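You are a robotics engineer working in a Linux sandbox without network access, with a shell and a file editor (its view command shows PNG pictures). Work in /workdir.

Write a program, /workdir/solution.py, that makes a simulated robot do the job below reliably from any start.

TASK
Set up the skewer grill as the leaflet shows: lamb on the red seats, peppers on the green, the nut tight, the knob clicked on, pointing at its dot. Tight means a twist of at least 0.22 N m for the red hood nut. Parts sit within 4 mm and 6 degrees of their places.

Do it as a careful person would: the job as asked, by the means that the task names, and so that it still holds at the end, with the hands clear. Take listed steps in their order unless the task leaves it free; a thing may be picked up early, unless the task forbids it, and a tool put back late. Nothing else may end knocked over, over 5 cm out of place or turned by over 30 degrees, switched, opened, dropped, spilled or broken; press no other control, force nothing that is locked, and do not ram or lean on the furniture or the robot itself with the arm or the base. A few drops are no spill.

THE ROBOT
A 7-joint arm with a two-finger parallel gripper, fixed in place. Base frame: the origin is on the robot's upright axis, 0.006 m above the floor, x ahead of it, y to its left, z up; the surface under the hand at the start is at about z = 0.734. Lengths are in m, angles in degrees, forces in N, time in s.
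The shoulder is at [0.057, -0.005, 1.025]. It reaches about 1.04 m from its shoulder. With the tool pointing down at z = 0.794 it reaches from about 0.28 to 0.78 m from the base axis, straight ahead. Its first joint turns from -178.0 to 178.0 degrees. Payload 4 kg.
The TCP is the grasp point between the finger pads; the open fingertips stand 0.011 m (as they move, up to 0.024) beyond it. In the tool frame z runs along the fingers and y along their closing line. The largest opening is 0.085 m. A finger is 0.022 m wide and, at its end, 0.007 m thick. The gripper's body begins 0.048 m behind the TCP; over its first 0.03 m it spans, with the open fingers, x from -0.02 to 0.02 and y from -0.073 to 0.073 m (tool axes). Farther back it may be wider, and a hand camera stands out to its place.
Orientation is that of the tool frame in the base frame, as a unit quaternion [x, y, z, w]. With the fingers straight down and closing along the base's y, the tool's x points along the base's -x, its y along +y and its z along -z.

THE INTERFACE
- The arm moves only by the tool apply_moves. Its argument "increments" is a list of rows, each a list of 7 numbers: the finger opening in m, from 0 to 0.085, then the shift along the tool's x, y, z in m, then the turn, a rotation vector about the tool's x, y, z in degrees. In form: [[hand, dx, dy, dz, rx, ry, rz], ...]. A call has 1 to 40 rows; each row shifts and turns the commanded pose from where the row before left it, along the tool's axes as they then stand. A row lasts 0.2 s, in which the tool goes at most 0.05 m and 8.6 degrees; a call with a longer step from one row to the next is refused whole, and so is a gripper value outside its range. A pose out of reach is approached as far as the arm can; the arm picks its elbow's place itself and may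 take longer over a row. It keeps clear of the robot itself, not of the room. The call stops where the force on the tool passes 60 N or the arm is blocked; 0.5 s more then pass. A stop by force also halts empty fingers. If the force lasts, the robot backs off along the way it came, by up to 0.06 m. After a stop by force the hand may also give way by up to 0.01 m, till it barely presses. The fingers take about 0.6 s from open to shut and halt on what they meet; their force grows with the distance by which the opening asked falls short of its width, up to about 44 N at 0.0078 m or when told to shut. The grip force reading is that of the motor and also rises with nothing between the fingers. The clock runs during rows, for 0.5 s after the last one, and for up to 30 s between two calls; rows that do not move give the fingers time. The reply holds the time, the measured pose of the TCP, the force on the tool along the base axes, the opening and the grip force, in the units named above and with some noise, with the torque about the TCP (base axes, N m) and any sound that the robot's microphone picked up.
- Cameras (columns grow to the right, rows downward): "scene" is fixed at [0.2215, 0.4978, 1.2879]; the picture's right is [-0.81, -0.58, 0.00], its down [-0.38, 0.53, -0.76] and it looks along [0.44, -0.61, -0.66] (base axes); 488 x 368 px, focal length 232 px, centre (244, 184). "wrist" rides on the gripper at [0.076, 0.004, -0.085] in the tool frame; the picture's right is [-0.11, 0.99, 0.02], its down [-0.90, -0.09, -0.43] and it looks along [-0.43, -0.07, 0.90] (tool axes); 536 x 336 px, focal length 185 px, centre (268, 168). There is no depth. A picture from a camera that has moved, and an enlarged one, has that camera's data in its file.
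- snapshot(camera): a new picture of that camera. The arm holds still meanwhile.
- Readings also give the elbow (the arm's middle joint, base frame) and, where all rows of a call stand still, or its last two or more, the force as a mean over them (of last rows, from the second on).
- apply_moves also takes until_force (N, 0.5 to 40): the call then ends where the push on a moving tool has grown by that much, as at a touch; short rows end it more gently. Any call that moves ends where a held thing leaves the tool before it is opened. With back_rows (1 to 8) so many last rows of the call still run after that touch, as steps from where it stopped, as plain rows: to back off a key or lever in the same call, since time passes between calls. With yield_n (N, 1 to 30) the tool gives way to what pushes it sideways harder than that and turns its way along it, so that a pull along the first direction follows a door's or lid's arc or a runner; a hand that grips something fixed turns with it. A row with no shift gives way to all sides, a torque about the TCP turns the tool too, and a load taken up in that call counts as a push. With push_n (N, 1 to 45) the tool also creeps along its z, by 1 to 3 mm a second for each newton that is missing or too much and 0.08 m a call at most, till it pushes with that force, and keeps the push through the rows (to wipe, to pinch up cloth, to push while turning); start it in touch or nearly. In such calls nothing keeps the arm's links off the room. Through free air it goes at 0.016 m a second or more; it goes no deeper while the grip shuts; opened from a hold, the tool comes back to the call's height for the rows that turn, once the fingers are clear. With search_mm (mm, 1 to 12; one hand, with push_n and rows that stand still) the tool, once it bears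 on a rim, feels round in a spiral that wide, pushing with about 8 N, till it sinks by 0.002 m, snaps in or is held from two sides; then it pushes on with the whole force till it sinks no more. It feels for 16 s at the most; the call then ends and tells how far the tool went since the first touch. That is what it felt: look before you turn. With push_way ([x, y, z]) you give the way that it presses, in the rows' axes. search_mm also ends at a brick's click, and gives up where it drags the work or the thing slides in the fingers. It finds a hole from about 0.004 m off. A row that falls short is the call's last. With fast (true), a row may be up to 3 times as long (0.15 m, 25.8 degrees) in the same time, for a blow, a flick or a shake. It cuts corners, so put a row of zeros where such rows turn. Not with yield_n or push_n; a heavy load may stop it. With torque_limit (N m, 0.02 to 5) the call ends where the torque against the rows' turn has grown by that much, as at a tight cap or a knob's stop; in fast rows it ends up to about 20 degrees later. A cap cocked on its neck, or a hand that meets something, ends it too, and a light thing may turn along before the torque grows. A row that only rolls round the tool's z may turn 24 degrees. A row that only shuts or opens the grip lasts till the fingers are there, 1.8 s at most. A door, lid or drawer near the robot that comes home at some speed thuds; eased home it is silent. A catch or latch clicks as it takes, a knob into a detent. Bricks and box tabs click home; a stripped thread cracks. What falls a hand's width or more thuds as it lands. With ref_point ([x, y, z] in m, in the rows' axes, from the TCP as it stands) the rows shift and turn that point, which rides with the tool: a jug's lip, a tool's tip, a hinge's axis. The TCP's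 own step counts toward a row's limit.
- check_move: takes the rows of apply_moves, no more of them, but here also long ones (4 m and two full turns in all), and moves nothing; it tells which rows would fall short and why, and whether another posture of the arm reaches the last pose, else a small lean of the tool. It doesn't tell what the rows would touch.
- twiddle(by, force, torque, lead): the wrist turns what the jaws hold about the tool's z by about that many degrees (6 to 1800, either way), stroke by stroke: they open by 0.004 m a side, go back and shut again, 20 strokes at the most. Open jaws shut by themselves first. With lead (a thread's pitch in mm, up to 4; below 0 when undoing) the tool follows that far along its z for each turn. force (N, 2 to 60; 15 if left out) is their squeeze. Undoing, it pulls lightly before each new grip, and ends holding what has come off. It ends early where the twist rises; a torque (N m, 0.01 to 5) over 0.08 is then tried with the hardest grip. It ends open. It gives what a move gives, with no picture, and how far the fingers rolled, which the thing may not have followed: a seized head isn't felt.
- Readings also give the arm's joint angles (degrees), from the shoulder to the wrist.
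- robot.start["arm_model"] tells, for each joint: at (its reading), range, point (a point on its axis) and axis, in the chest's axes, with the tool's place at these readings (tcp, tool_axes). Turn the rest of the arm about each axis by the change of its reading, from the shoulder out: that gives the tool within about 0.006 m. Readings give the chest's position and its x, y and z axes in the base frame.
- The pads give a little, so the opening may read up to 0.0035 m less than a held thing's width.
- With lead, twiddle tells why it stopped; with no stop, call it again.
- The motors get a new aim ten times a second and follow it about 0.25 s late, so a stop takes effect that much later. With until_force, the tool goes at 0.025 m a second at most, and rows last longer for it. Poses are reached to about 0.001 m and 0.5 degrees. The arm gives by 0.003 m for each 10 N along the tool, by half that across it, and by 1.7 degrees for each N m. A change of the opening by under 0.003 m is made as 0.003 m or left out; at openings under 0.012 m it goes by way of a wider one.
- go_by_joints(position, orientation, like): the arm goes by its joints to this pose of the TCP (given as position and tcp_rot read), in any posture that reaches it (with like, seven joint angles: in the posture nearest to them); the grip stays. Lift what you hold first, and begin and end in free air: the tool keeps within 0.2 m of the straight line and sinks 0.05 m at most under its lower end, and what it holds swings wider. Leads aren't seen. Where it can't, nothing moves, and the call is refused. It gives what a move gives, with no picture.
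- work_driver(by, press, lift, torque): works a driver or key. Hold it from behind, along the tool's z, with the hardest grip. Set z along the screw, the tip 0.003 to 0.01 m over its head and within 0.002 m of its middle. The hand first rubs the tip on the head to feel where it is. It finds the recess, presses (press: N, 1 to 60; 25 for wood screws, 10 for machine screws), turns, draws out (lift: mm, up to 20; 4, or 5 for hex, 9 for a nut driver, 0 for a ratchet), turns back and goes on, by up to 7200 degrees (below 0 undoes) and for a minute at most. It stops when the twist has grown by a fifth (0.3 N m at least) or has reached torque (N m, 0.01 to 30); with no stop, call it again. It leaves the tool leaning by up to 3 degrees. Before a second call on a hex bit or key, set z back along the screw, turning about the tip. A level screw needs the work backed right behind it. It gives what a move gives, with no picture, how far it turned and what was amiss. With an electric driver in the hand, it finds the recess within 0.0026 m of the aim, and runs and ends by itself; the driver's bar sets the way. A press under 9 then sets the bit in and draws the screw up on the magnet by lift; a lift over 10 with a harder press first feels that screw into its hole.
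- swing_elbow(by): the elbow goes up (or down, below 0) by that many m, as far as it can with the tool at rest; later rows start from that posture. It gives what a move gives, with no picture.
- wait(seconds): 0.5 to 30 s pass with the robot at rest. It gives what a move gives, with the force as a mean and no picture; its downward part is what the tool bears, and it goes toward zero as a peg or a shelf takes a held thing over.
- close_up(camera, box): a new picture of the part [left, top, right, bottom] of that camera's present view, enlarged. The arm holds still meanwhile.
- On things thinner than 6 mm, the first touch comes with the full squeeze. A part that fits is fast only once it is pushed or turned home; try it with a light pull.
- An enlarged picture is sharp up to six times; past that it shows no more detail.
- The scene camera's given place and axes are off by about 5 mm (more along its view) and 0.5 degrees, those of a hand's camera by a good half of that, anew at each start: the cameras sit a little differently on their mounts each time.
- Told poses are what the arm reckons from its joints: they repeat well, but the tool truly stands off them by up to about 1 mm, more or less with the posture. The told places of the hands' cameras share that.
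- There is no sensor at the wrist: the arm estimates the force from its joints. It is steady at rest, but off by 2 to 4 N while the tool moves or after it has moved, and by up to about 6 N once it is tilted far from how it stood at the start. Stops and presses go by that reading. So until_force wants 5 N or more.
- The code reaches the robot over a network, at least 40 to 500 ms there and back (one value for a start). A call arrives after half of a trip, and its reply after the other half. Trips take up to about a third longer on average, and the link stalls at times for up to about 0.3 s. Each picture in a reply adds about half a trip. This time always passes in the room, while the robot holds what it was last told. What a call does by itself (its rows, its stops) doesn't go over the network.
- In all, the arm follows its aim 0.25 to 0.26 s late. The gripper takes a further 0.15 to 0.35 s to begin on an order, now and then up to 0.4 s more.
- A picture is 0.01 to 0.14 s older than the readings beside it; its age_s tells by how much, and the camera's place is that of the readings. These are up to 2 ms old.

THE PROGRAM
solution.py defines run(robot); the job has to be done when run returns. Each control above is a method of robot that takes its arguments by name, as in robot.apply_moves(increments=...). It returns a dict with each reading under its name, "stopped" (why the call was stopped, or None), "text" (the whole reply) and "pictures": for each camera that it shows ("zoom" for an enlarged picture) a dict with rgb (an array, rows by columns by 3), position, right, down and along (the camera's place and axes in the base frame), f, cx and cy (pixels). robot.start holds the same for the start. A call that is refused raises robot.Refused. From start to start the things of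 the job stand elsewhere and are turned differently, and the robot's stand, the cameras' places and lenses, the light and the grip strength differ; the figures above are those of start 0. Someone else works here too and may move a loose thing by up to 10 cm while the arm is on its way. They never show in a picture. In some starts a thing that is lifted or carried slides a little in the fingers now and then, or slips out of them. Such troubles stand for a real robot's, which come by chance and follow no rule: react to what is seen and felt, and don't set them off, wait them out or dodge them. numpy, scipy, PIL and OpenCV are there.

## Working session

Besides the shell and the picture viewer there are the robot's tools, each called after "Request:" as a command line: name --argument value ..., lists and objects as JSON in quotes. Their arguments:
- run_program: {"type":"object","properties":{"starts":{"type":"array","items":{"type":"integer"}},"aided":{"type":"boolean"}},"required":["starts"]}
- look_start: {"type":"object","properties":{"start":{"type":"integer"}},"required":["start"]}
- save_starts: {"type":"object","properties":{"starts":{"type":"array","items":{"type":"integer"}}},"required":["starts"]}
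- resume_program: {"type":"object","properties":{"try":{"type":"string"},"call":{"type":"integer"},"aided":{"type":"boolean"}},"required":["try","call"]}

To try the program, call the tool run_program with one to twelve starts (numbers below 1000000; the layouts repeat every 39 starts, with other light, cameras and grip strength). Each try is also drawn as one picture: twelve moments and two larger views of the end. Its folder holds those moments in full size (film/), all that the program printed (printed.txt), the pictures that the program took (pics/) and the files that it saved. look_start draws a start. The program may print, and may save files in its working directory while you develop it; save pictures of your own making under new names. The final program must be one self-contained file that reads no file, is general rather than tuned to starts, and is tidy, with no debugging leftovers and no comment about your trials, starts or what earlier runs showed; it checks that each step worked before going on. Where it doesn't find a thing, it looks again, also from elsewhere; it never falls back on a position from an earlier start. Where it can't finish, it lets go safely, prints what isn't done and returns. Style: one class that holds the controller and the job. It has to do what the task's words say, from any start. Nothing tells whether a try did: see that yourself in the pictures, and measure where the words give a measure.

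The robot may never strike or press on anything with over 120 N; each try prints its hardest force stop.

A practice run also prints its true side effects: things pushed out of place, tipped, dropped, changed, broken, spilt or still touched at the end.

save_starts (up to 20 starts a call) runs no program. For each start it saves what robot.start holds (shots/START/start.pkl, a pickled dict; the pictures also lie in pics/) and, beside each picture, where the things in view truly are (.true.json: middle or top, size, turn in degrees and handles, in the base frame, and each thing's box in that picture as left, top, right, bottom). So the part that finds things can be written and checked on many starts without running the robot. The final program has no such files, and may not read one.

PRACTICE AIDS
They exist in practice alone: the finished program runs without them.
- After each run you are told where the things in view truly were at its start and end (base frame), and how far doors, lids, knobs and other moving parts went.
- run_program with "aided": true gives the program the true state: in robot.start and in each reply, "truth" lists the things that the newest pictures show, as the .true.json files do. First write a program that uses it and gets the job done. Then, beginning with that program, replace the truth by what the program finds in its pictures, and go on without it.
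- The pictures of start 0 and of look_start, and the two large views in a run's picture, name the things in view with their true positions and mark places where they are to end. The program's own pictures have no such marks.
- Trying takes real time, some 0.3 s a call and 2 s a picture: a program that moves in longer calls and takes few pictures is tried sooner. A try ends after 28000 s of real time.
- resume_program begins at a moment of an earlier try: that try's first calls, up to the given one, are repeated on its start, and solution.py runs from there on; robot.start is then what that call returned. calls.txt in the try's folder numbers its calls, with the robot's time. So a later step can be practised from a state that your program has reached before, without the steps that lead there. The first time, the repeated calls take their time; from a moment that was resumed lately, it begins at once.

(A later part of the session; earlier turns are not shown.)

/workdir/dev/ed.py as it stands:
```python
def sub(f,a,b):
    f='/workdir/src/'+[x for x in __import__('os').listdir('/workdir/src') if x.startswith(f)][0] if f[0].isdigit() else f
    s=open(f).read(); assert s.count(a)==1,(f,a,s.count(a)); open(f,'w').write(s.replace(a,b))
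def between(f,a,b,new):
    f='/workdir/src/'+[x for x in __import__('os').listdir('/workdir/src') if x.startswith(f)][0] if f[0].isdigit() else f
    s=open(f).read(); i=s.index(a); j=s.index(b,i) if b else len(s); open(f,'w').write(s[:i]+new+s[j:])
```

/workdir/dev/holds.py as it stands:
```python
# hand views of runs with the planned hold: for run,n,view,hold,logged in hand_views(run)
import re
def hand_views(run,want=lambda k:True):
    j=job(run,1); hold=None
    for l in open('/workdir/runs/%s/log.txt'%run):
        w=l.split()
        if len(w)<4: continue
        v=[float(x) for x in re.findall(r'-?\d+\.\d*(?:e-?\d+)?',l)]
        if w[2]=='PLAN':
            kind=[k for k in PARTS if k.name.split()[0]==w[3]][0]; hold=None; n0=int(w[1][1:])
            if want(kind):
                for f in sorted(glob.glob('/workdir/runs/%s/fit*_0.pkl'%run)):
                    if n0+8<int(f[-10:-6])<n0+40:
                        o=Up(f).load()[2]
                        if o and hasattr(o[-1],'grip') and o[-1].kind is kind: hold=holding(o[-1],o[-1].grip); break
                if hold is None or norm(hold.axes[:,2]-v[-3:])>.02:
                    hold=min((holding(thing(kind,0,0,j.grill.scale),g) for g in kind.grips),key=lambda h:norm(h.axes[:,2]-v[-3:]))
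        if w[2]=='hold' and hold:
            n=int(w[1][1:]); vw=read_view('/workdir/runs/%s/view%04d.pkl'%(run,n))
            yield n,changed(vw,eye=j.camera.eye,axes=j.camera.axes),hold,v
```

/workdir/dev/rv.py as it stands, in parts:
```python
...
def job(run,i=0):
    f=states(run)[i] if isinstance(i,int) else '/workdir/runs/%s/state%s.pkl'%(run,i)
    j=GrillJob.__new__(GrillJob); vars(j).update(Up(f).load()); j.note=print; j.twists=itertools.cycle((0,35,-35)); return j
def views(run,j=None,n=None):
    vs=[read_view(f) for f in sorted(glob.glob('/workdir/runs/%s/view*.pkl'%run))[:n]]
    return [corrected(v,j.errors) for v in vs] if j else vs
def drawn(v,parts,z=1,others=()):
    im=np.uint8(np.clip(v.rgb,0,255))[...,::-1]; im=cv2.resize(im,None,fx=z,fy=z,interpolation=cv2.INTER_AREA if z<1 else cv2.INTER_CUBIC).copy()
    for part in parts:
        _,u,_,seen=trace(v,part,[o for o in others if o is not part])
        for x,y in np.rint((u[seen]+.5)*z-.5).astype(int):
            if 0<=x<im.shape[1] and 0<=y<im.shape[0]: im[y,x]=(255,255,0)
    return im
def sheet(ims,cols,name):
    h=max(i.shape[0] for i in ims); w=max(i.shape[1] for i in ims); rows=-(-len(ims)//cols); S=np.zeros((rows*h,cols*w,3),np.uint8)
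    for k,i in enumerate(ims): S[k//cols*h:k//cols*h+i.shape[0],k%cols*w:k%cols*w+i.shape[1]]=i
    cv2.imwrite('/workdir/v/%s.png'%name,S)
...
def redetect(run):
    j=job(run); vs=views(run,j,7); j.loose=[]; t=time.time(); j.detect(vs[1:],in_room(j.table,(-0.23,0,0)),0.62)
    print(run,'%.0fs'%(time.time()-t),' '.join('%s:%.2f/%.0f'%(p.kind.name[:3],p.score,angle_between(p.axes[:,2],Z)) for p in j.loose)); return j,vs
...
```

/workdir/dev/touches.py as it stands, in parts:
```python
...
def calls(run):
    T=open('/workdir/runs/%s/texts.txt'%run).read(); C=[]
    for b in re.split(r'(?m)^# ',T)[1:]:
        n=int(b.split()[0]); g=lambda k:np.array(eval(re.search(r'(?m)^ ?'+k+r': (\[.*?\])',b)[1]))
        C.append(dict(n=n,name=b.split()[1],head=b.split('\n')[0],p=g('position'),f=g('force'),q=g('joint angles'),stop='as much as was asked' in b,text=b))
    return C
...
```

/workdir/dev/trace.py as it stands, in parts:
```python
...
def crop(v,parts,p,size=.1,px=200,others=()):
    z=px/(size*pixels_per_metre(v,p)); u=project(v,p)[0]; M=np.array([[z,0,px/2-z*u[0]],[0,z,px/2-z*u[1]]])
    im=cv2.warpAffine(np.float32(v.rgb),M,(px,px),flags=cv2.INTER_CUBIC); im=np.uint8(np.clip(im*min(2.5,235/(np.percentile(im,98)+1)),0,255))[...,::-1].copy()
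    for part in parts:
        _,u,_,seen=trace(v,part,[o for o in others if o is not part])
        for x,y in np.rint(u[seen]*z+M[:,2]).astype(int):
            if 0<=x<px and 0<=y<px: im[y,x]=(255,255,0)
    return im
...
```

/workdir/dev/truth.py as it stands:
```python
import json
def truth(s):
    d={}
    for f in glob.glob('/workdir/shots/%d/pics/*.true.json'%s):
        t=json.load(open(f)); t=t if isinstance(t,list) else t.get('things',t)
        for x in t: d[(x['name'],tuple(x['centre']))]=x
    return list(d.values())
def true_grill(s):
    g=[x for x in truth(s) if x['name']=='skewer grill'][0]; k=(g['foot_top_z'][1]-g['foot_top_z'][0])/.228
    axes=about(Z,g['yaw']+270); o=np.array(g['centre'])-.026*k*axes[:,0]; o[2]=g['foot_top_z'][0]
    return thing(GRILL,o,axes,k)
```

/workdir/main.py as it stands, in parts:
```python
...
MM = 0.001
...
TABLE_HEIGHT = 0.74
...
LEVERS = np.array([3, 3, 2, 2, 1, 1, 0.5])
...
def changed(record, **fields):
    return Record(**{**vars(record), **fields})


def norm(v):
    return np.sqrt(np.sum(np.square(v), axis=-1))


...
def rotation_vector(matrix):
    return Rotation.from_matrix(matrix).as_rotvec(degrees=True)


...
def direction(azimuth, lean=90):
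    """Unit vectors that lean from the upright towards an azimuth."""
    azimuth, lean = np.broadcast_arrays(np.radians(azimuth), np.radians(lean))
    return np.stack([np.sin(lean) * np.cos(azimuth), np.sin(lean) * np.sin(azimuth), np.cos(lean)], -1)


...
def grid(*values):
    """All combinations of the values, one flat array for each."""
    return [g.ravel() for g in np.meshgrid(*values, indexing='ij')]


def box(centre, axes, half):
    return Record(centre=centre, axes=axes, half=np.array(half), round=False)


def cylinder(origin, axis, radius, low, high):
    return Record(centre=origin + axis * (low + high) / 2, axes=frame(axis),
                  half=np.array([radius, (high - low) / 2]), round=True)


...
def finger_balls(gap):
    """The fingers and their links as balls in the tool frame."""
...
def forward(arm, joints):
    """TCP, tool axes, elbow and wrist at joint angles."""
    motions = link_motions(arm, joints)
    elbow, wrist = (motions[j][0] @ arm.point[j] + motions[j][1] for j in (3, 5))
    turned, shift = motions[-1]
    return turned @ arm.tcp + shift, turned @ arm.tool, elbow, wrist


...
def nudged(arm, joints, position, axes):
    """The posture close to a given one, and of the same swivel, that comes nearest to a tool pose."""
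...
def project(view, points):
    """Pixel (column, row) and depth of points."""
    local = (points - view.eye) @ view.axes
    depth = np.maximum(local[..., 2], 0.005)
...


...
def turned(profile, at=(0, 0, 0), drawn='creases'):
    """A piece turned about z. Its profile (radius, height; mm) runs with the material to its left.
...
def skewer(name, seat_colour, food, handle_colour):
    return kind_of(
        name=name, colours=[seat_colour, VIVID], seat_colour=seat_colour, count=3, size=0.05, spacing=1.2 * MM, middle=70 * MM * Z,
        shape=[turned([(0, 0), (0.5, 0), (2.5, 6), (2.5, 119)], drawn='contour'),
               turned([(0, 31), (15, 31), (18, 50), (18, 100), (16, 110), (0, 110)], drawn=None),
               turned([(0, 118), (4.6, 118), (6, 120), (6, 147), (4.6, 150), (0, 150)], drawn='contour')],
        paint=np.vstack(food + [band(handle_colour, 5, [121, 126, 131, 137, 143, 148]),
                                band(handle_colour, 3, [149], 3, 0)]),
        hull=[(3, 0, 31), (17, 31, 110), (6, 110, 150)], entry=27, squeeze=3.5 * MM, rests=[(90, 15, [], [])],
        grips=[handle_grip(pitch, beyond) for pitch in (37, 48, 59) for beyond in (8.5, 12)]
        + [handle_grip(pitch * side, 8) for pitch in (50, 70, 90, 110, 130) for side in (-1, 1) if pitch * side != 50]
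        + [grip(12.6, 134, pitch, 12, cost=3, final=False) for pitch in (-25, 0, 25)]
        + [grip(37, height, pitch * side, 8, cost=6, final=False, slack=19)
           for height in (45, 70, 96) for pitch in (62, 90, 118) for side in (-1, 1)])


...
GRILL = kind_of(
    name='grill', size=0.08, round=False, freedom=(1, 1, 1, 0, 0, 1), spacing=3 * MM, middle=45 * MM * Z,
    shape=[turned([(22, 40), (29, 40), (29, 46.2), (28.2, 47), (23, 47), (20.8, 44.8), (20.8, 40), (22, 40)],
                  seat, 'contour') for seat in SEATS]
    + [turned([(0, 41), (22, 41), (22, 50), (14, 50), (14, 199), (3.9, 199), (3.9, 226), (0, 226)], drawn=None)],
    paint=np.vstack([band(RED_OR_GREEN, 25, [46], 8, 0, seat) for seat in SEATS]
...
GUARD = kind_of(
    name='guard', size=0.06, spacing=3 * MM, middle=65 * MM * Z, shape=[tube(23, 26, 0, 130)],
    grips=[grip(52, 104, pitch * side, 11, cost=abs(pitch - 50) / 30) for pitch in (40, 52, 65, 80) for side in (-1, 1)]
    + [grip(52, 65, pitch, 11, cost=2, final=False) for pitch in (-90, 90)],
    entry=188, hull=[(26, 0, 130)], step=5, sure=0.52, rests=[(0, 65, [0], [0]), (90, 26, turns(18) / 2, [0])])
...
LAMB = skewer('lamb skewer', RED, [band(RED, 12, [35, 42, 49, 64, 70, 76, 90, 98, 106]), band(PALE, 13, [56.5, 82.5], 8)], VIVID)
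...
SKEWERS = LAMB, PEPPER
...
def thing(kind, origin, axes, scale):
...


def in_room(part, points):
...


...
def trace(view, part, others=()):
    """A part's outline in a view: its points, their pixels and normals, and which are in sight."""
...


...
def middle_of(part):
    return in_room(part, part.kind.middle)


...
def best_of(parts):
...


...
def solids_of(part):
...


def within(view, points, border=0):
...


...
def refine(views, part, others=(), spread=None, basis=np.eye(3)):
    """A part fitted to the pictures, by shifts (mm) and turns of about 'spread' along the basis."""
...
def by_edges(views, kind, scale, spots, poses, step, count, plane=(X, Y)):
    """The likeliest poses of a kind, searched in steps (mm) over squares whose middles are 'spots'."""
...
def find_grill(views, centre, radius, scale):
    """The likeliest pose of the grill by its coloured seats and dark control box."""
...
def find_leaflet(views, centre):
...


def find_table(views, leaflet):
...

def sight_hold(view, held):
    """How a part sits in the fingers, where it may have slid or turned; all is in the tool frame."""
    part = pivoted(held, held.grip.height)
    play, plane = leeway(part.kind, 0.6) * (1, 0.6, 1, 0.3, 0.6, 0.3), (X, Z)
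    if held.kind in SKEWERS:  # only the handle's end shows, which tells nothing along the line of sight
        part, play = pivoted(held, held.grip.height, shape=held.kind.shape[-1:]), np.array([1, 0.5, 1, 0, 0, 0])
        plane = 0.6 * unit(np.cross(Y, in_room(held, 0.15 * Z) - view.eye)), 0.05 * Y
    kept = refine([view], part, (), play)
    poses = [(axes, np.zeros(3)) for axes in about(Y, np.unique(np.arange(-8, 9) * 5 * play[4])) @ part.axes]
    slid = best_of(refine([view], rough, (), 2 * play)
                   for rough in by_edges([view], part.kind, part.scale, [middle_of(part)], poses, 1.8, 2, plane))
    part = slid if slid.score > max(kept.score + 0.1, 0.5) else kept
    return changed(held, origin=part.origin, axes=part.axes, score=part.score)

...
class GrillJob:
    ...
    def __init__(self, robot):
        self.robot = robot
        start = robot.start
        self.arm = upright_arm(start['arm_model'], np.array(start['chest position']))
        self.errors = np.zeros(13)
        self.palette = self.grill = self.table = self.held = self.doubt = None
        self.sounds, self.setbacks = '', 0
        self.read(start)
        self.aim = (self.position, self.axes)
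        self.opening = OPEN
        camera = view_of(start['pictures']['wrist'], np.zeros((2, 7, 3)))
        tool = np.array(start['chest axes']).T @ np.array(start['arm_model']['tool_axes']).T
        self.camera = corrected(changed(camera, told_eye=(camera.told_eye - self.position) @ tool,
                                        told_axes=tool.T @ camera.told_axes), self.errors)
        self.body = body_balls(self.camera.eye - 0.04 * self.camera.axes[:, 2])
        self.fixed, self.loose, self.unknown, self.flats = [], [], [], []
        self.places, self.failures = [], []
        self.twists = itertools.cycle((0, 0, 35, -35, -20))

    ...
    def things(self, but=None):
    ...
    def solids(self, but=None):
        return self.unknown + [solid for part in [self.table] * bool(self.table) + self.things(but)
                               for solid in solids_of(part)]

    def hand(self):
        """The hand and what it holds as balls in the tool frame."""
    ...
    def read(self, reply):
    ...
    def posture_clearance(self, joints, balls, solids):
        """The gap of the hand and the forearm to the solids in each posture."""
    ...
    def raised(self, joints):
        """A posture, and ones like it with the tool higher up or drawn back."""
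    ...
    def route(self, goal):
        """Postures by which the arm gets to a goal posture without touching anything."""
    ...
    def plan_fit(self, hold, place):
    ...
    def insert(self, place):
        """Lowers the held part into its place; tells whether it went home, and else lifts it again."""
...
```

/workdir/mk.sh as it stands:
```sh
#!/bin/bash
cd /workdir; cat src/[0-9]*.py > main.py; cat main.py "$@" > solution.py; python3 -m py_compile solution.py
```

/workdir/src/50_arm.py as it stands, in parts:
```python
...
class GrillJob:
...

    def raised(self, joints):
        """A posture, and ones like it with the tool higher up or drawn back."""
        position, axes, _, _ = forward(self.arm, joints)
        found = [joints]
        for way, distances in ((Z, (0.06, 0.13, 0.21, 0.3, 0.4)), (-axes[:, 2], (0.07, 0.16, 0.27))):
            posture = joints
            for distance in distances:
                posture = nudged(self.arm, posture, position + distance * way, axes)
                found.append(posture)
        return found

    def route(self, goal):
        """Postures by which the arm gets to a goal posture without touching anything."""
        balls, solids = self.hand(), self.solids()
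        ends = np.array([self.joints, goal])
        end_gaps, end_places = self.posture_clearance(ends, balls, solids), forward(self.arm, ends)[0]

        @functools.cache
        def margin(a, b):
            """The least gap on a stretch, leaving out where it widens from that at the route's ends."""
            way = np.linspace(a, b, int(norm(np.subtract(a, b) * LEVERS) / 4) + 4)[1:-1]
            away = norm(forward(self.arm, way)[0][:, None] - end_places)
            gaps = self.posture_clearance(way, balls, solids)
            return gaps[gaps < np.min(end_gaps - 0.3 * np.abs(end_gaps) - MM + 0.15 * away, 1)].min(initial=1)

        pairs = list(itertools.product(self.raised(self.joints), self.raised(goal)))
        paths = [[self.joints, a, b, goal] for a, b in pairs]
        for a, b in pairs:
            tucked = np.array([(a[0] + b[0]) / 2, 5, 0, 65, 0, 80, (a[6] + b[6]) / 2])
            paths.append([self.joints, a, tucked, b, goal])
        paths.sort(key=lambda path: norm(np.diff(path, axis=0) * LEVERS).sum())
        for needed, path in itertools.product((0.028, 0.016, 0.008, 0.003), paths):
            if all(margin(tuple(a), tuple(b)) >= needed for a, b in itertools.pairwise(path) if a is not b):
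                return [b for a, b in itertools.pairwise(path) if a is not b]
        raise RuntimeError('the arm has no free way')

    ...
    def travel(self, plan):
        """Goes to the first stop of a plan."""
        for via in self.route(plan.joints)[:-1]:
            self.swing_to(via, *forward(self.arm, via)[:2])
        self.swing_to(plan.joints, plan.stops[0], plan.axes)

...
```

```bash
cd /workdir; cat > /tmp/a.py <<'E'
exec(open('/workdir/dev/rv.py').read()); sys.path.insert(0,'/workdir/dev'); from touches import calls
np.set_printoptions(precision=3)
j=job('021_start20',1); print(j.grill.origin, j.table.origin)
for q in ([49,2,-60,131,41,82,-135],[54,13,-60,138,46,76,-151],[43,29,-95,124,38,107,-163]):
    p,a,e,w=forward(j.arm,np.array(q,float)); B=np.vstack([finger_balls(.085),j.body]); P=p+B[:,:3]@a.T; r=norm(P[:,:2]-[.057,0])-B[:,3]; print(p,a[:,2],w,r.min(),P[r.argmin()])
for s in (20,9,17,8,35):
    C=calls('021_start%d'%s); R=[]
    for c in C:
        p,a,e,w=forward(j.arm,c['q']); P=p+B[:,:3]@a.T; r=norm(P[:,:2]-[.057,0])-B[:,3]; R.append((round(r.min(),3),c['n'],P[r.argmin()].round(2).tolist()))
    print(s,sorted(R)[:1],sorted(R)[12:13], 'q3 range',min(c['q'][2] for c in C),max(c['q'][2] for c in C))
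print(j.arm.limits.T,j.arm.point)
E
python /tmp/a.py
```

```text
[0.42  0.134 0.746] [0.748 0.189 0.746]
[0.208 0.165 1.029] [ 0.725 -0.17  -0.668] [-0.016  0.218  1.235] 0.12605571693493967 [0.122 0.116 1.093]
[0.208 0.166 0.965] [ 0.686 -0.15  -0.712] [-0.005  0.212  1.186] 0.12641091533867432 [0.126 0.114 1.034]
[0.161 0.174 1.035] [ 0.665 -0.214 -0.716] [-0.044  0.24   1.256] 0.12279359708051335 [0.1   0.123 1.085]
20 [(0.125, 65, [0.11, 0.12, 1.09])] [(0.13, 51, [0.13, 0.12, 1.07])] q3 range -96.8 27.2
9 [(0.165, 840, [0.2, -0.13, 1.05])] [(0.204, 821, [0.27, 0.0, 0.86])] q3 range -58.7 43.5
17 [(0.114, 586, [0.17, 0.02, 1.01])] [(0.203, 793, [0.21, 0.15, 0.83])] q3 range -60.7 87.2
8 [(0.189, 901, [0.16, 0.19, 1.06])] [(0.229, 884, [0.28, 0.09, 0.87])] q3 range -59.3 49.2
35 [(0.223, 467, [0.24, 0.2, 1.1])] [(0.258, 475, [0.26, 0.23, 1.05])] q3 range -59.8 31.3
[[ -95.   -6. -175.    2. -175. -117. -175.]
 [  88.  126.  175.  145.  175.  117.  175.]] [[ 0.06   0.     0.896]
 [ 0.06  -0.005  1.025]
 [ 0.06  -0.012  1.235]
 [ 0.06  -0.005  1.445]
 [ 0.06   0.001  1.654]
 [ 0.06   0.001  1.76 ]
 [ 0.06   0.001  1.927]]
```

View /workdir/runs/021_start20/film/02_95s.png

```text
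The path /workdir/runs/021_start20/film/02_95s.png does not exist. Please provide a valid path.
```

```bash
cd /workdir; ls runs/021_start20/film
```

```text
00_0s.png
01_48s.png
02_90s.png
03_138s.png
04_238s.png
05_330s.png
06_411s.png
07_562s.png
08_789s.png
09_1028s.png
10_1221s.png
11_1406s.png
```

View /workdir/runs/021_start20/film/02_90s.png

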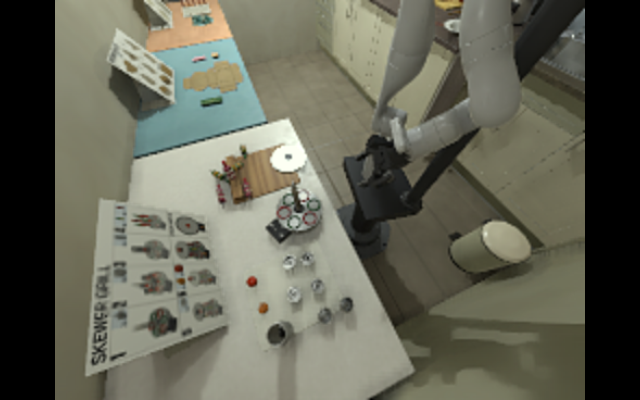

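```bash
cd /workdir; python - <<'E'
exec(open('dev/ed.py').read())
sub('35',"turned([(0, 0), (0.5, 0), (2.5, 6), (2.5, 119)], drawn='contour')","turned([(0, 0), (0.6, 0), (2.4, 5), (2.4, 120)], drawn='contour')")
sub('35',"[(0, 118), (4.6, 118), (6, 120), (6, 147), (4.6, 150), (0, 150)]","[(0, 119), (4.7, 119), (6.1, 122), (6.1, 146.8), (4.7, 149.8), (0, 149.8)]")
sub('45',"""    slid = best_of(refine([view], rough, (), 2 * play)
                   for rough in by_edges([view], part.kind, part.scale, [middle_of(part)], poses, 1.8, 2, plane))
    part = slid if slid.score > max(kept.score + 0.1, 0.5) else kept
""","""    slid = [refine([view], rough, (), 2 * play)
            for rough in by_edges([view], part.kind, part.scale, [middle_of(part)], poses, 1.8, 3, plane)]
    part = best_of([kept] + [other for other in slid if other.score > max(kept.score + 0.1, 0.5)
                             and evidence(view, other) > evidence(view, kept)])
""")
sub('45',"def sight_hold(view, held):",'''def evidence(view, part):
    """How many points of a fitted part's outline a view bears out."""
    return part.score * trace(view, part)[3].sum()


def sight_hold(view, held):''')
sub('50',"""        self.fixed, self.loose,""","""        self.stand = [cylinder(self.arm.point[0], Z, 0.06, -0.5, 0.2), box(Z - 0.54 * X, np.eye(3), (0.5, 0.5, 1)),
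                      box(self.arm.point[0] - 0.35 * Z, np.eye(3), (0.12, 0.2, 0.2))]
        self.fixed, self.loose,""")
sub('50',"""        return self.unknown + [solid for part in [self.table] * bool(self.table) + self.things(but)
                               for solid in solids_of(part)]""","""        return self.stand + self.unknown + [solid for part in [self.table] * bool(self.table) + self.things(but)
                                            for solid in solids_of(part)]""")
s=open('dev/rv.py').read()
s=s.replace("j.note=print;","j.note=print; vars(j).setdefault('stand',[cylinder(j.arm.point[0], Z, 0.06, -0.5, 0.2), box(Z - 0.54 * X, np.eye(3), (0.5, 0.5, 1)),box(j.arm.point[0] - 0.35 * Z, np.eye(3), (0.12, 0.2, 0.2))]);")
open('dev/rv.py','w').write(s)
E
./mk.sh; ./lg -a 680 712 021_start17 | cut -c1-150; cat > /tmp/a.py <<'E'
exec(open('/workdir/dev/rv.py').read())
j=job('021_start17','0700'); place=j.places[-1]; plan=j.plan_fit(j.held,place); print(plan.cost,plan.joints,j.joints,plan.stops,j.held.origin,j.held.axes[:,2])
balls,solids=j.hand(),j.solids()
for q in (j.joints,plan.joints):
    R=np.array(j.raised(q)); print(j.posture_clearance(R,balls,solids)); print((forward(j.arm,R)[0]-forward(j.arm,q)[0]).T)
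    for r in R[[1,6]]: print(j.posture_clearance(np.linspace(q,r,10),balls,solids))
try: print(j.route(plan.joints))
except RuntimeError as e: print(e)
E
python /tmp/a.py
```

```text
== 021_start17 1968/1565 refused 0
#684 rolled 2526.0
call 685 apply_moves {'stops so far': '1, the hardest at 60 N'} F [-0.3, 0.0, -1.8]
call 686 apply_moves {'stops so far': '1, the hardest at 60 N'} F [-0.2, 2.1, -0.2]
call 687 wait {'stops so far': '1, the hardest at 60 N'} F [-0.1, 2.1, -0.3]
#688 sits nut 0.66 [-0.1 -0.7 1.1] 2.42
#688 PLAN knob [0.527 0.421 0.751] 1.01 [0.127 0. 0.03] [-0.669 0. -0.743]
call 689 go_by_joints {'stops so far': '1, the hardest at 60 N'} F [0.3, -0.6, -0.6]
call 690 go_by_joints {'stops so far': '1, the hardest at 60 N'} F [0.1, 1.0, 0.8]
call 691 apply_moves {'stops so far': '1, the hardest at 60 N'} F [0.0, 1.0, 0.8]
#693 pregrasp 0.62 0.67 [-0.2 -0.2 1.3]
call 694 apply_moves {'stops so far': '1, the hardest at 60 N'} F [-0.5, 1.2, 0.1]
call 695 apply_moves {'stops so far': '1, the hardest at 60 N'} F [-1.0, 1.0, 0.3]
call 696 apply_moves {'stops so far': '1, the hardest at 60 N'} F [-1.1, 0.6, -0.5]
call 697 apply_moves {'stops so far': '1, the hardest at 60 N'} F [-0.9, 0.8, -0.2]
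call 698 apply_moves {'stops so far': '1, the hardest at 60 N'} F [0.5, -0.6, -0.5]
call 699 wait {'stops so far': '1, the hardest at 60 N'} F [0.7, -0.4, -0.4]
#700 hold 0.82 [-0.363 -0.233 -0.249] [1. -0.3 -0.4]
#700 MISHAP the arm has no free way
call 701 go_by_joints {'stops so far': '1, the hardest at 60 N'} F [-0.6, 1.5, -1.8]
call 702 apply_moves {'stops so far': '1, the hardest at 60 N'} F [1.2, -0.3, 0.6]
call 703 apply_moves {'stops so far': '1, the hardest at 60 N'} F [-0.6, 0.2, 4.0]
call 704 apply_moves {'stops so far': '1, the hardest at 60 N'} F [0.0, 0.6, -0.2]
call 705 apply_moves {'stops so far': '1, the hardest at 60 N'} F [-0.9, 1.4, -0.7]
call 706 wait {'stops so far': '1, the hardest at 60 N'} F [-0.8, 1.3, -0.7]
call 707 go_by_joints {'stops so far': '1, the hardest at 60 N'} F [-1.1, 1.0, -0.5]
call 708 wait {'stops so far': '1, the hardest at 60 N'} F [-0.9, 1.1, -0.4]
call 713 go_by_joints {'stops so far': '1, the hardest at 60 N'} F [0.3, -1.0, 0.4]
call 714 wait {'stops so far': '1, the hardest at 60 N'} F [0.5, -0.7, 0.4]
call 719 go_by_joints {'stops so far': '1, the hardest at 60 N'} F [-0.8, -1.0, 1.5]
call 720 wait {'stops so far': '1, the hardest at 60 N'} F [-0.8, -1.0, 1.4]
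5.081623407787053 [ -8.079  34.862   0.    133.434 -51.377  48.248 -15.351] [60.6 61.5 -0.4 57.9 40.5 76.5 59.4] [[0.289 0.151 0.831]
 [0.289 0.151 0.799]
 [0.302 0.117 0.84 ]] [ 0.01  -0.     0.026] [-0.665  0.018 -0.747]
[0.03 0.03 0.03 0.03 0.03 0.03 0.03 0.03 0.03]
[[ 0.    -0.    -0.    -0.    -0.001 -0.009 -0.033 -0.075 -0.13 ]
 [ 0.    -0.    -0.    -0.001 -0.001 -0.017  0.031  0.07   0.108]
 [ 0.     0.06   0.13   0.21   0.299  0.364  0.053  0.122  0.194]]
[0.03 0.03 0.03 0.03 0.03 0.03 0.03 0.03 0.03 0.03]
[0.03 0.03 0.03 0.03 0.03 0.03 0.03 0.03 0.03 0.03]
[ 0.002 -0.005  0.01   0.03   0.03   0.026  0.027  0.03   0.03 ]
[[ 0.    -0.    -0.    -0.    -0.     0.001  0.016  0.038  0.064]
 [ 0.    -0.    -0.    -0.    -0.    -0.    -0.044 -0.1   -0.168]
 [ 0.     0.06   0.13   0.21   0.3    0.399  0.052  0.119  0.202]]
[ 0.002  0.001  0.001  0.     0.001 -0.003 -0.004 -0.005 -0.005 -0.005]
[0.002 0.003 0.005 0.007 0.01  0.012 0.016 0.02  0.024 0.027]
the arm has no free way
```

```bash
cd /workdir; cat >> /tmp/a.py <<'E'
np.set_printoptions(precision=4)
R=j.raised(plan.joints); A=j.raised(j.joints)
for b in R[6:]:
    print('b-goal',j.posture_clearance(np.linspace(plan.joints,b,14),balls,solids))
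    a=A[4]; t=np.array([(a[0] + b[0]) / 2, 5, 0, 65, 0, 80, (a[6] + b[6]) / 2])
    print('t-b',j.posture_clearance(np.linspace(b,t,40),balls,solids)[:14])
E
python /tmp/a.py | tail -6
```

```text
b-goal [0.0017 0.0027 0.0037 0.005  0.0065 0.0081 0.01   0.0119 0.0142 0.017  0.02   0.0227 0.0248 0.0272]
t-b [ 0.0272  0.022   0.0169  0.0121  0.0076  0.0041  0.0011 -0.0016  0.0004 -0.0026 -0.0066 -0.0105 -0.0108 -0.0099]
b-goal [0.0017 0.0013 0.0015 0.0027 0.0065 0.0106 0.0127 0.0171 0.0218 0.0298 0.03   0.03   0.03   0.03  ]
t-b [0.03 0.03 0.03 0.03 0.03 0.03 0.03 0.03 0.03 0.03 0.03 0.03 0.03 0.03]
b-goal [ 0.0017 -0.0026 -0.0028 -0.0042 -0.0019  0.0056  0.0165  0.0181  0.03    0.03    0.03    0.03    0.03    0.03  ]
t-b [0.03 0.03 0.03 0.03 0.03 0.03 0.03 0.03 0.03 0.03 0.03 0.03 0.03 0.03]
```

```bash
cd /workdir; python - <<'E'
exec(open('dev/ed.py').read())
between('50',"    def raised(self, joints):","    def route(self, goal):",'''    def ladders(self, joints):
        """Rows of postures that lead from a given one with the tool going up or drawing back."""
        position, axes, _, _ = forward(self.arm, joints)
        found = [[tuple(joints)]]
        for way, distances in ((Z, (0.06, 0.13, 0.21, 0.3, 0.4)), (-axes[:, 2], (0.07, 0.16, 0.27))):
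            ladder = found[0]
            for distance in distances:
                ladder = ladder + [tuple(nudged(self.arm, np.array(ladder[-1]), position + distance * way, axes))]
                found.append(ladder)
        return found

''')
between('50',"        pairs = list(itertools.product(self.raised","        raise RuntimeError('the arm has no free way')",'''        paths = []
        for out, back in itertools.product(self.ladders(self.joints), self.ladders(goal)):
            tucked = (out[-1][0] + back[-1][0]) / 2, 5, 0, 65, 0, 80, (out[-1][6] + back[-1][6]) / 2
            paths += [out + back[::-1], out + [tucked] + back[::-1]]
        paths.sort(key=lambda path: norm(np.diff(path, axis=0) * LEVERS).sum())
        for needed, path in itertools.product((0.028, 0.016, 0.008, 0.003), paths):
            if all(margin(a, b) >= needed for a, b in itertools.pairwise(path)):
                kept = path[:1]
                for via, after in itertools.pairwise(path[1:]):
                    if margin(kept[-1], after) < needed:
                        kept.append(via)
                return np.array(kept[1:])
''')
sub('50','for via in self.route(plan.joints)[:-1]:','for via in self.route(plan.joints):')
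sub('50','"""Postures by which the arm gets','"""Postures by way of which the arm gets')
E
./mk.sh; grep -n -A3 "return np.array(kept" src/50_arm.py | head; cat > /tmp/a.py <<'E'
exec(open('/workdir/dev/rv.py').read()); exec(open('/workdir/dev/holds.py').read())
j=job('021_start17','0700'); place=j.places[-1]; plan=j.plan_fit(j.held,place); t=time.time(); print(j.route(plan.joints),time.time()-t)
for s in (9,20):
  for n,v,h,l in hand_views('021_start%d'%s,lambda k:k not in SKEWERS):
    g=sight_hold(v,h); d=(g.origin-h.origin)*1000; r=rotation_vector(g.axes@h.axes.T)
    print(s,n,h.kind.name,'%.2f'%g.score,d.round(1),r.round(1)) if norm(d)>2 or norm(r)>2 or n in(217,281,364) else 0
E
python /tmp/a.py; cat > /tmp/b.py <<'E'
exec(open('/workdir/dev/rv.py').read()); exec(open('/workdir/dev/truth.py').read())
for s in map(int,sys.argv[1:]):
    j,vs=redetect('021_start%d'%s)
E
python /tmp/b.py 35 & python /tmp/b.py 17 8; wait
```

```text
182:                return np.array(kept[1:])
183-        raise RuntimeError('the arm has no free way')
184-
185-    def by_joints(self, joints, position, axes):
[[ 18.855   5.      0.     65.      0.     80.     13.99 ]
 [-22.89   21.847   0.    116.206 -29.961  75.542 -31.421]
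 [-15.553  27.39    0.    127.463 -39.095  59.364 -24.506]] 1.5819003582000732
9 217 cup 0.80 [-0.3  0.   0.5] [ 0.2 -0.1 -0.1]
9 804 knob 0.85 [-0.2  0.2  0.8] [ 0.3  2.3 -0.2]
9 810 knob 0.84 [-0.2  0.1  0.8] [ 0.6  2.2 -0.3]
20 258 cup 0.63 [-1.2  0.9 -0.3] [-1.9 -0.1  0.6]
20 281 cup 0.80 [-1.  -0.1  0.6] [ 0.1 -0.3 -0.1]
20 364 cup 0.79 [-0.5 -0.   0.1] [ 0. -0. -0.]Traceback (most recent call last):
  File "/tmp/b.py", line 3, in <module>
    j,vs=redetect('021_start%d'%s)
         ~~~~~~~~^^^^^^^^^^^^^^^^^
  File "<string>", line 25, in redetect
  File "<string>", line 648, in in_room
AttributeError: 'NoneType' object has no attribute 'origin'
Traceback (most recent call last):
  File "/tmp/b.py", line 3, in <module>
    j,vs=redetect('021_start%d'%s)
         ~~~~~~~~^^^^^^^^^^^^^^^^^
  File "<string>", line 25, in redetect
  File "<string>", line 648, in in_room
AttributeError: 'NoneType' object has no attribute 'origin'
```

```bash
cd /workdir; ls dev; ls runs | sed 's/_start.*//' | uniq -c | tr '\n' ';' | tr -s ' '; echo; ls runs/*/state0*.pkl | cut -d/ -f2 | uniq | tr '\n' ' '; sed -i "s/j=job(run); vs=views(run,j,7); j.loose=\[\];/j=job(run,int(states(run)[0].endswith('0000.pkl'))); j.places=[]; vs=views(run,j,7); j.loose=[];/" dev/rv.py; python /tmp/b.py 35 & python /tmp/b.py 17 8; wait
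```

```text
_s.py
cal.pkl
cal2.pkl
common.py
draw.py
ed.py
ends.py
go.py
holds.py
knobs.pkl
m2.py
m3.py
m4.py
m5.py
m6.py
m_grill.py
mkcal.py
rv.py
survey.py
t_all.py
t_end.py
t_ik.py
t_k.py
t_nut.py
t_nut2.py
t_sk.py
t_tray.py
touches.py
trace.py
truth.py
v1.py
v2.py
v3.py
v4.py
v5.py
v6.py
v7.py
x1.py
x2.py
 1 003; 1 004; 1 005; 1 006; 2 007; 12 008; 2 009; 2 010; 3 011; 1 012; 1 013; 1 014; 1 015; 1 016; 1 017; 1 018; 1 019; 2 020; 5 021;
009_start0 009_start2 010_start0 010_start2 011_start0 011_start2 011_start21 012_start0 013_start0 015_start0 016_start0 017_start0 018_start0 020_start1 020_start11 021_start17 021_start20 021_start35 021_start8 021_start9 021_start35 48s lam:0.66/5 lam:0.61/87 pep:0.82/2 pep:0.67/113 pep:0.65/94 hoo:0.59/1 nut:0.74/4 kno:0.72/1 cup:0.61/0 cup:0.61/0 cup:0.60/0 cup:0.59/0 cup:0.57/22 cup:0.54/0
021_start17 114s lam:0.67/1 lam:0.67/2 lam:0.37/131 pep:0.70/91 pep:0.52/5 pep:0.51/3 hoo:0.58/1 gua:0.63/1 nut:0.61/4 kno:0.62/1 cup:0.54/2 cup:0.49/1 cup:0.49/1 cup:0.47/0 cup:0.46/1 cup:0.44/21
021_start8 50s lam:0.61/94 lam:0.56/87 lam:0.41/92 pep:0.70/4 pep:0.65/1 pep:0.59/2 hoo:0.59/0 gua:0.71/0 nut:0.82/2 kno:0.67/24 cup:0.66/0 cup:0.61/0 cup:0.60/0 cup:0.58/0 cup:0.53/0 cup:0.52/0
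```

```bash
cd /workdir; cat > /tmp/a.py <<'E'
exec(open('/workdir/dev/rv.py').read()); exec(open('/workdir/dev/truth.py').read())
ims=[]
for s in (35,17,8):
    run='021_start%d'%s; j=job(run,1); vs=views(run,j,7)
    print(s,[(x['name'][:3],x['centre'],x['tilt']) for x in truth(s) if 'lamb' in x['name'] or 'guard' in x['name']]); print('   ',[(p.kind.name[:3],middle_of(p).round(3).tolist(),round(p.score,2)) for p in j.loose if p.kind in(LAMB,GUARD)], vars(j.palette))
    for v in vs[4:7]: ims.append(crop(v,[p for p in j.loose if p.kind in SKEWERS],in_room(j.fixed[1],(-.03,0,.04)),.5,480))
sheet(ims,3,'a')
E
python /tmp/a.py
```

```text
35 [('lam', [0.684, -0.007, 0.838], 5), ('lam', [0.737, -0.041, 0.765], 84), ('lam', [0.685, -0.056, 0.806], 87), ('hea', [0.611, 0.618, 0.776], 90)]
    [('lam', [0.688, -0.009, 0.833], 0.68), ('lam', [0.685, -0.055, 0.804], 0.6)] {'white': array([1.022, 0.996, 0.981], dtype=float32), 'wood_hue': 32.213911056518555, 'wood_chroma': 0.11910759657621384}
17 [('lam', [0.598, -0.048, 0.83], 3), ('lam', [0.643, 0.034, 0.759], 92), ('lam', [0.589, 0.0, 0.83], 2), ('hea', [0.551, 0.608, 0.81], 0)]
    [('lam', [0.591, 0.0, 0.825], 0.62), ('lam', [0.599, -0.049, 0.825], 0.59), ('gua', [0.552, 0.606, 0.81], 0.63)] {'white': array([1.037, 1.031, 0.931], dtype=float32), 'wood_hue': 27.12371253967285, 'wood_chroma': 0.15041492879390717}
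8 [('lam', [0.657, -0.12, 0.764], 92), ('lam', [0.443, -0.177, 0.774], 88), ('lam', [0.569, -0.254, 0.764], 88), ('hea', [0.722, 0.333, 0.815], 0)]
    [('lam', [0.655, -0.122, 0.765], 0.58), ('lam', [0.442, -0.173, 0.774], 0.54), ('lam', [0.571, -0.251, 0.77], 0.38), ('gua', [0.722, 0.334, 0.813], 0.71)] {'white': array([1.012, 1.008, 0.978], dtype=float32), 'wood_hue': 34.26670455932617, 'wood_chroma': 0.1477086991071701}
```

View /workdir/v/a.png

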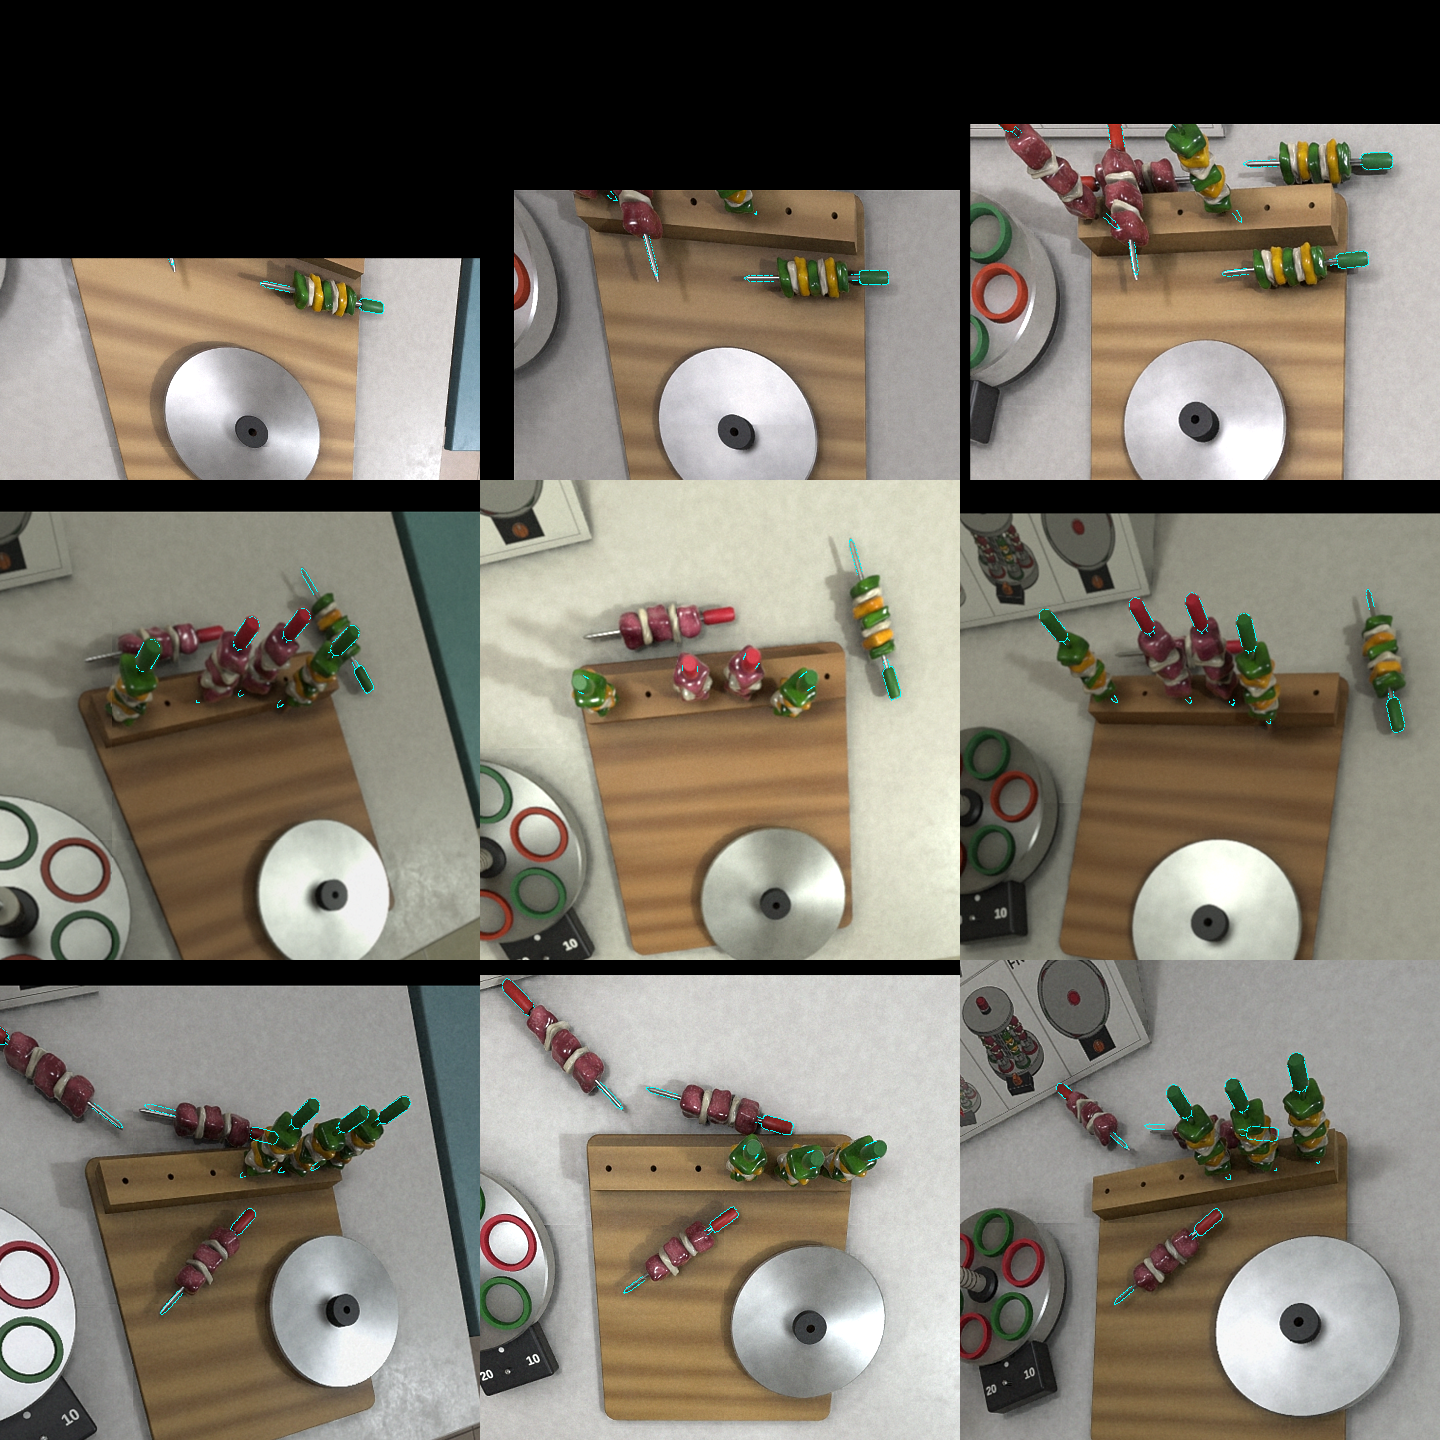

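```bash
cd /workdir; cat > dev/leaf.py <<'E'
exec(open('/workdir/dev/rv.py').read())
ims=[]
for run in sys.argv[1:]:
    j=job(run,1); L=j.fixed[0]; best=None
    C=in_room(L,np.array([(0,215,304),(0,-215,304),(0,-215,0),(0,215,0)])*MM)
    for v in views(run,j,14):
        u=project(v,C)[0]; g=in_room(L,np.column_stack(grid(0,np.linspace(-.21,.21,9),np.linspace(0,.3,7))))
        m=within(v,g).mean()**6*cv2.contourArea(np.float32(u))
        if best is None or m>best[0]: best=m,v,u
    _,v,u=best; W,H=500,340
    im=cv2.warpPerspective(v.rgb[...,::-1],cv2.getPerspectiveTransform(np.float32(u),np.float32([(0,0),(W,0),(W,H),(0,H)])),(W,H),flags=cv2.INTER_CUBIC)
    im=np.uint8(np.clip(im*(235/np.percentile(im,90)),0,255)); cv2.putText(im,run,(330,18),0,.55,(0,0,255),2); ims.append(im)
sheet(ims,3,'a')
E
python dev/leaf.py 021_start{9,17,8,35,20} 020_start1
```

```text
(no output)
```

View /workdir/v/a.png

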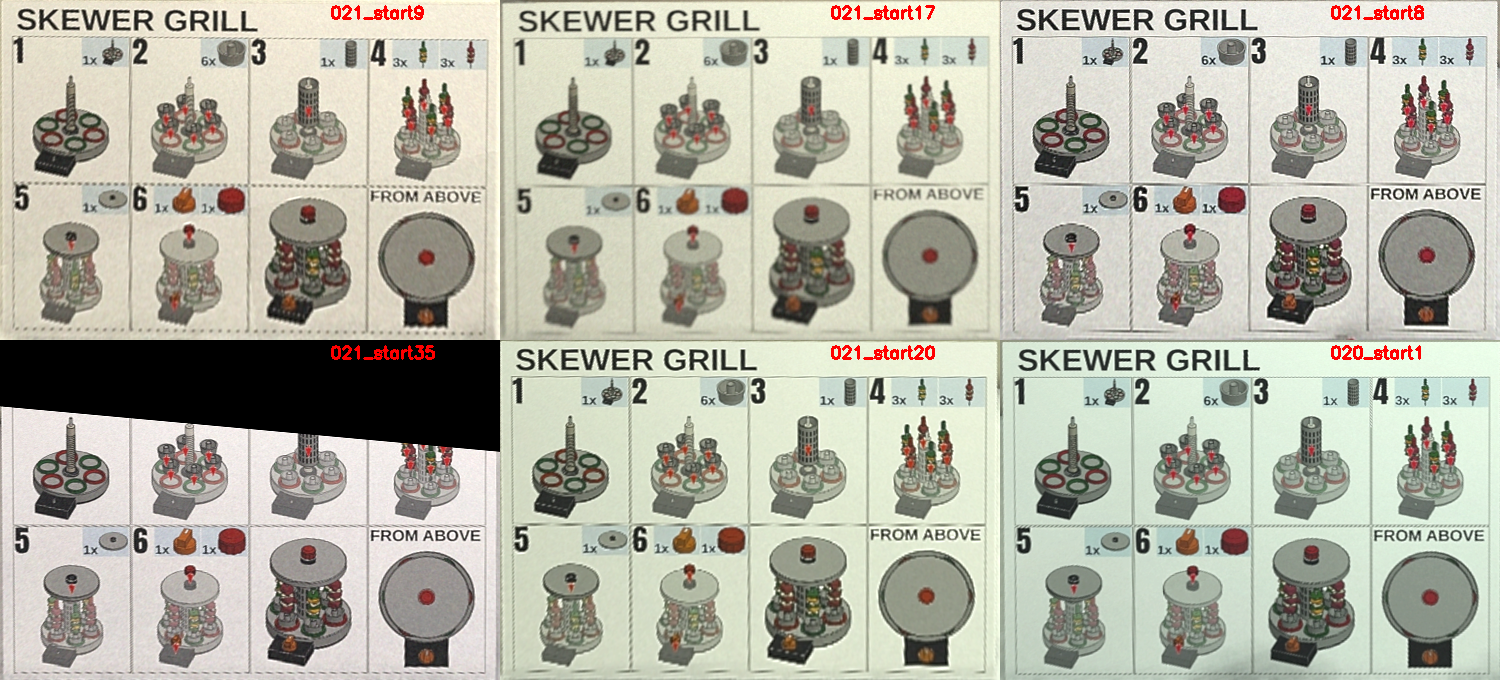

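```bash
cd /workdir; cat > /tmp/a.py <<'E'
exec(open('/workdir/dev/rv.py').read())
ims=[]
for run in ['021_start%d'%s for s in (35,9,17,8,20)]+['020_start1','020_start11']:
    j=job(run,1); view=views(run,None,1)[0]; centre = 0.58 * direction(12) + TABLE_HEIGHT * Z
    seen = refine([view], find_grill([view], centre, 0.4, 1.0)); scale = (view.eye[2] - TABLE_HEIGHT) / (view.eye[2] - seen.origin[2])
    g = thing(GRILL, view.eye + scale * (seen.origin - view.eye), seen.axes, scale); L=find_leaflet([view],g.origin); T=find_table([view],L)
    print(run,'%.2f %.2f'%(L.score,T.score),L.origin,T.origin,'|%.2f %.2f'%(j.fixed[0].score,j.table.score),j.fixed[0].origin,j.table.origin)
    if len(ims)<2: ims.append(drawn(view,[changed(p,kind=changed(p.kind,spacing=.002)) for p in (L,T)],.7))
sheet(ims,2,'a')
E
python /tmp/a.py
```

```text
021_start35 0.17 0.25 [ 0.625 -0.083  0.74 ] [ 0.634 -0.059  0.74 ] |0.52 0.68 [0.799 0.081 0.748] [0.76  0.172 0.748]
021_start9 0.50 0.71 [0.66  0.127 0.74 ] [0.669 0.127 0.74 ] |0.47 0.73 [0.662 0.12  0.735] [0.669 0.123 0.735]
021_start17 0.46 0.67 [0.651 0.305 0.74 ] [0.647 0.258 0.74 ] |0.46 0.66 [0.647 0.302 0.742] [0.646 0.258 0.742]
021_start8 0.56 0.67 [ 0.735 -0.008  0.74 ] [ 0.684 -0.011  0.74 ] |0.52 0.76 [0.731 0.002 0.747] [ 0.685 -0.006  0.747]
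021_start20 0.66 0.71 [0.76  0.272 0.74 ] [0.754 0.182 0.74 ] |0.59 0.70 [0.751 0.268 0.746] [0.748 0.189 0.746]
020_start1 0.37 0.78 [0.721 0.168 0.74 ] [0.726 0.257 0.74 ] |0.63 0.68 [0.723 0.273 0.741] [0.727 0.273 0.741]
020_start11 0.55 0.74 [0.783 0.157 0.74 ] [0.804 0.15  0.74 ] |0.66 0.65 [0.781 0.153 0.748] [0.804 0.158 0.748]
```

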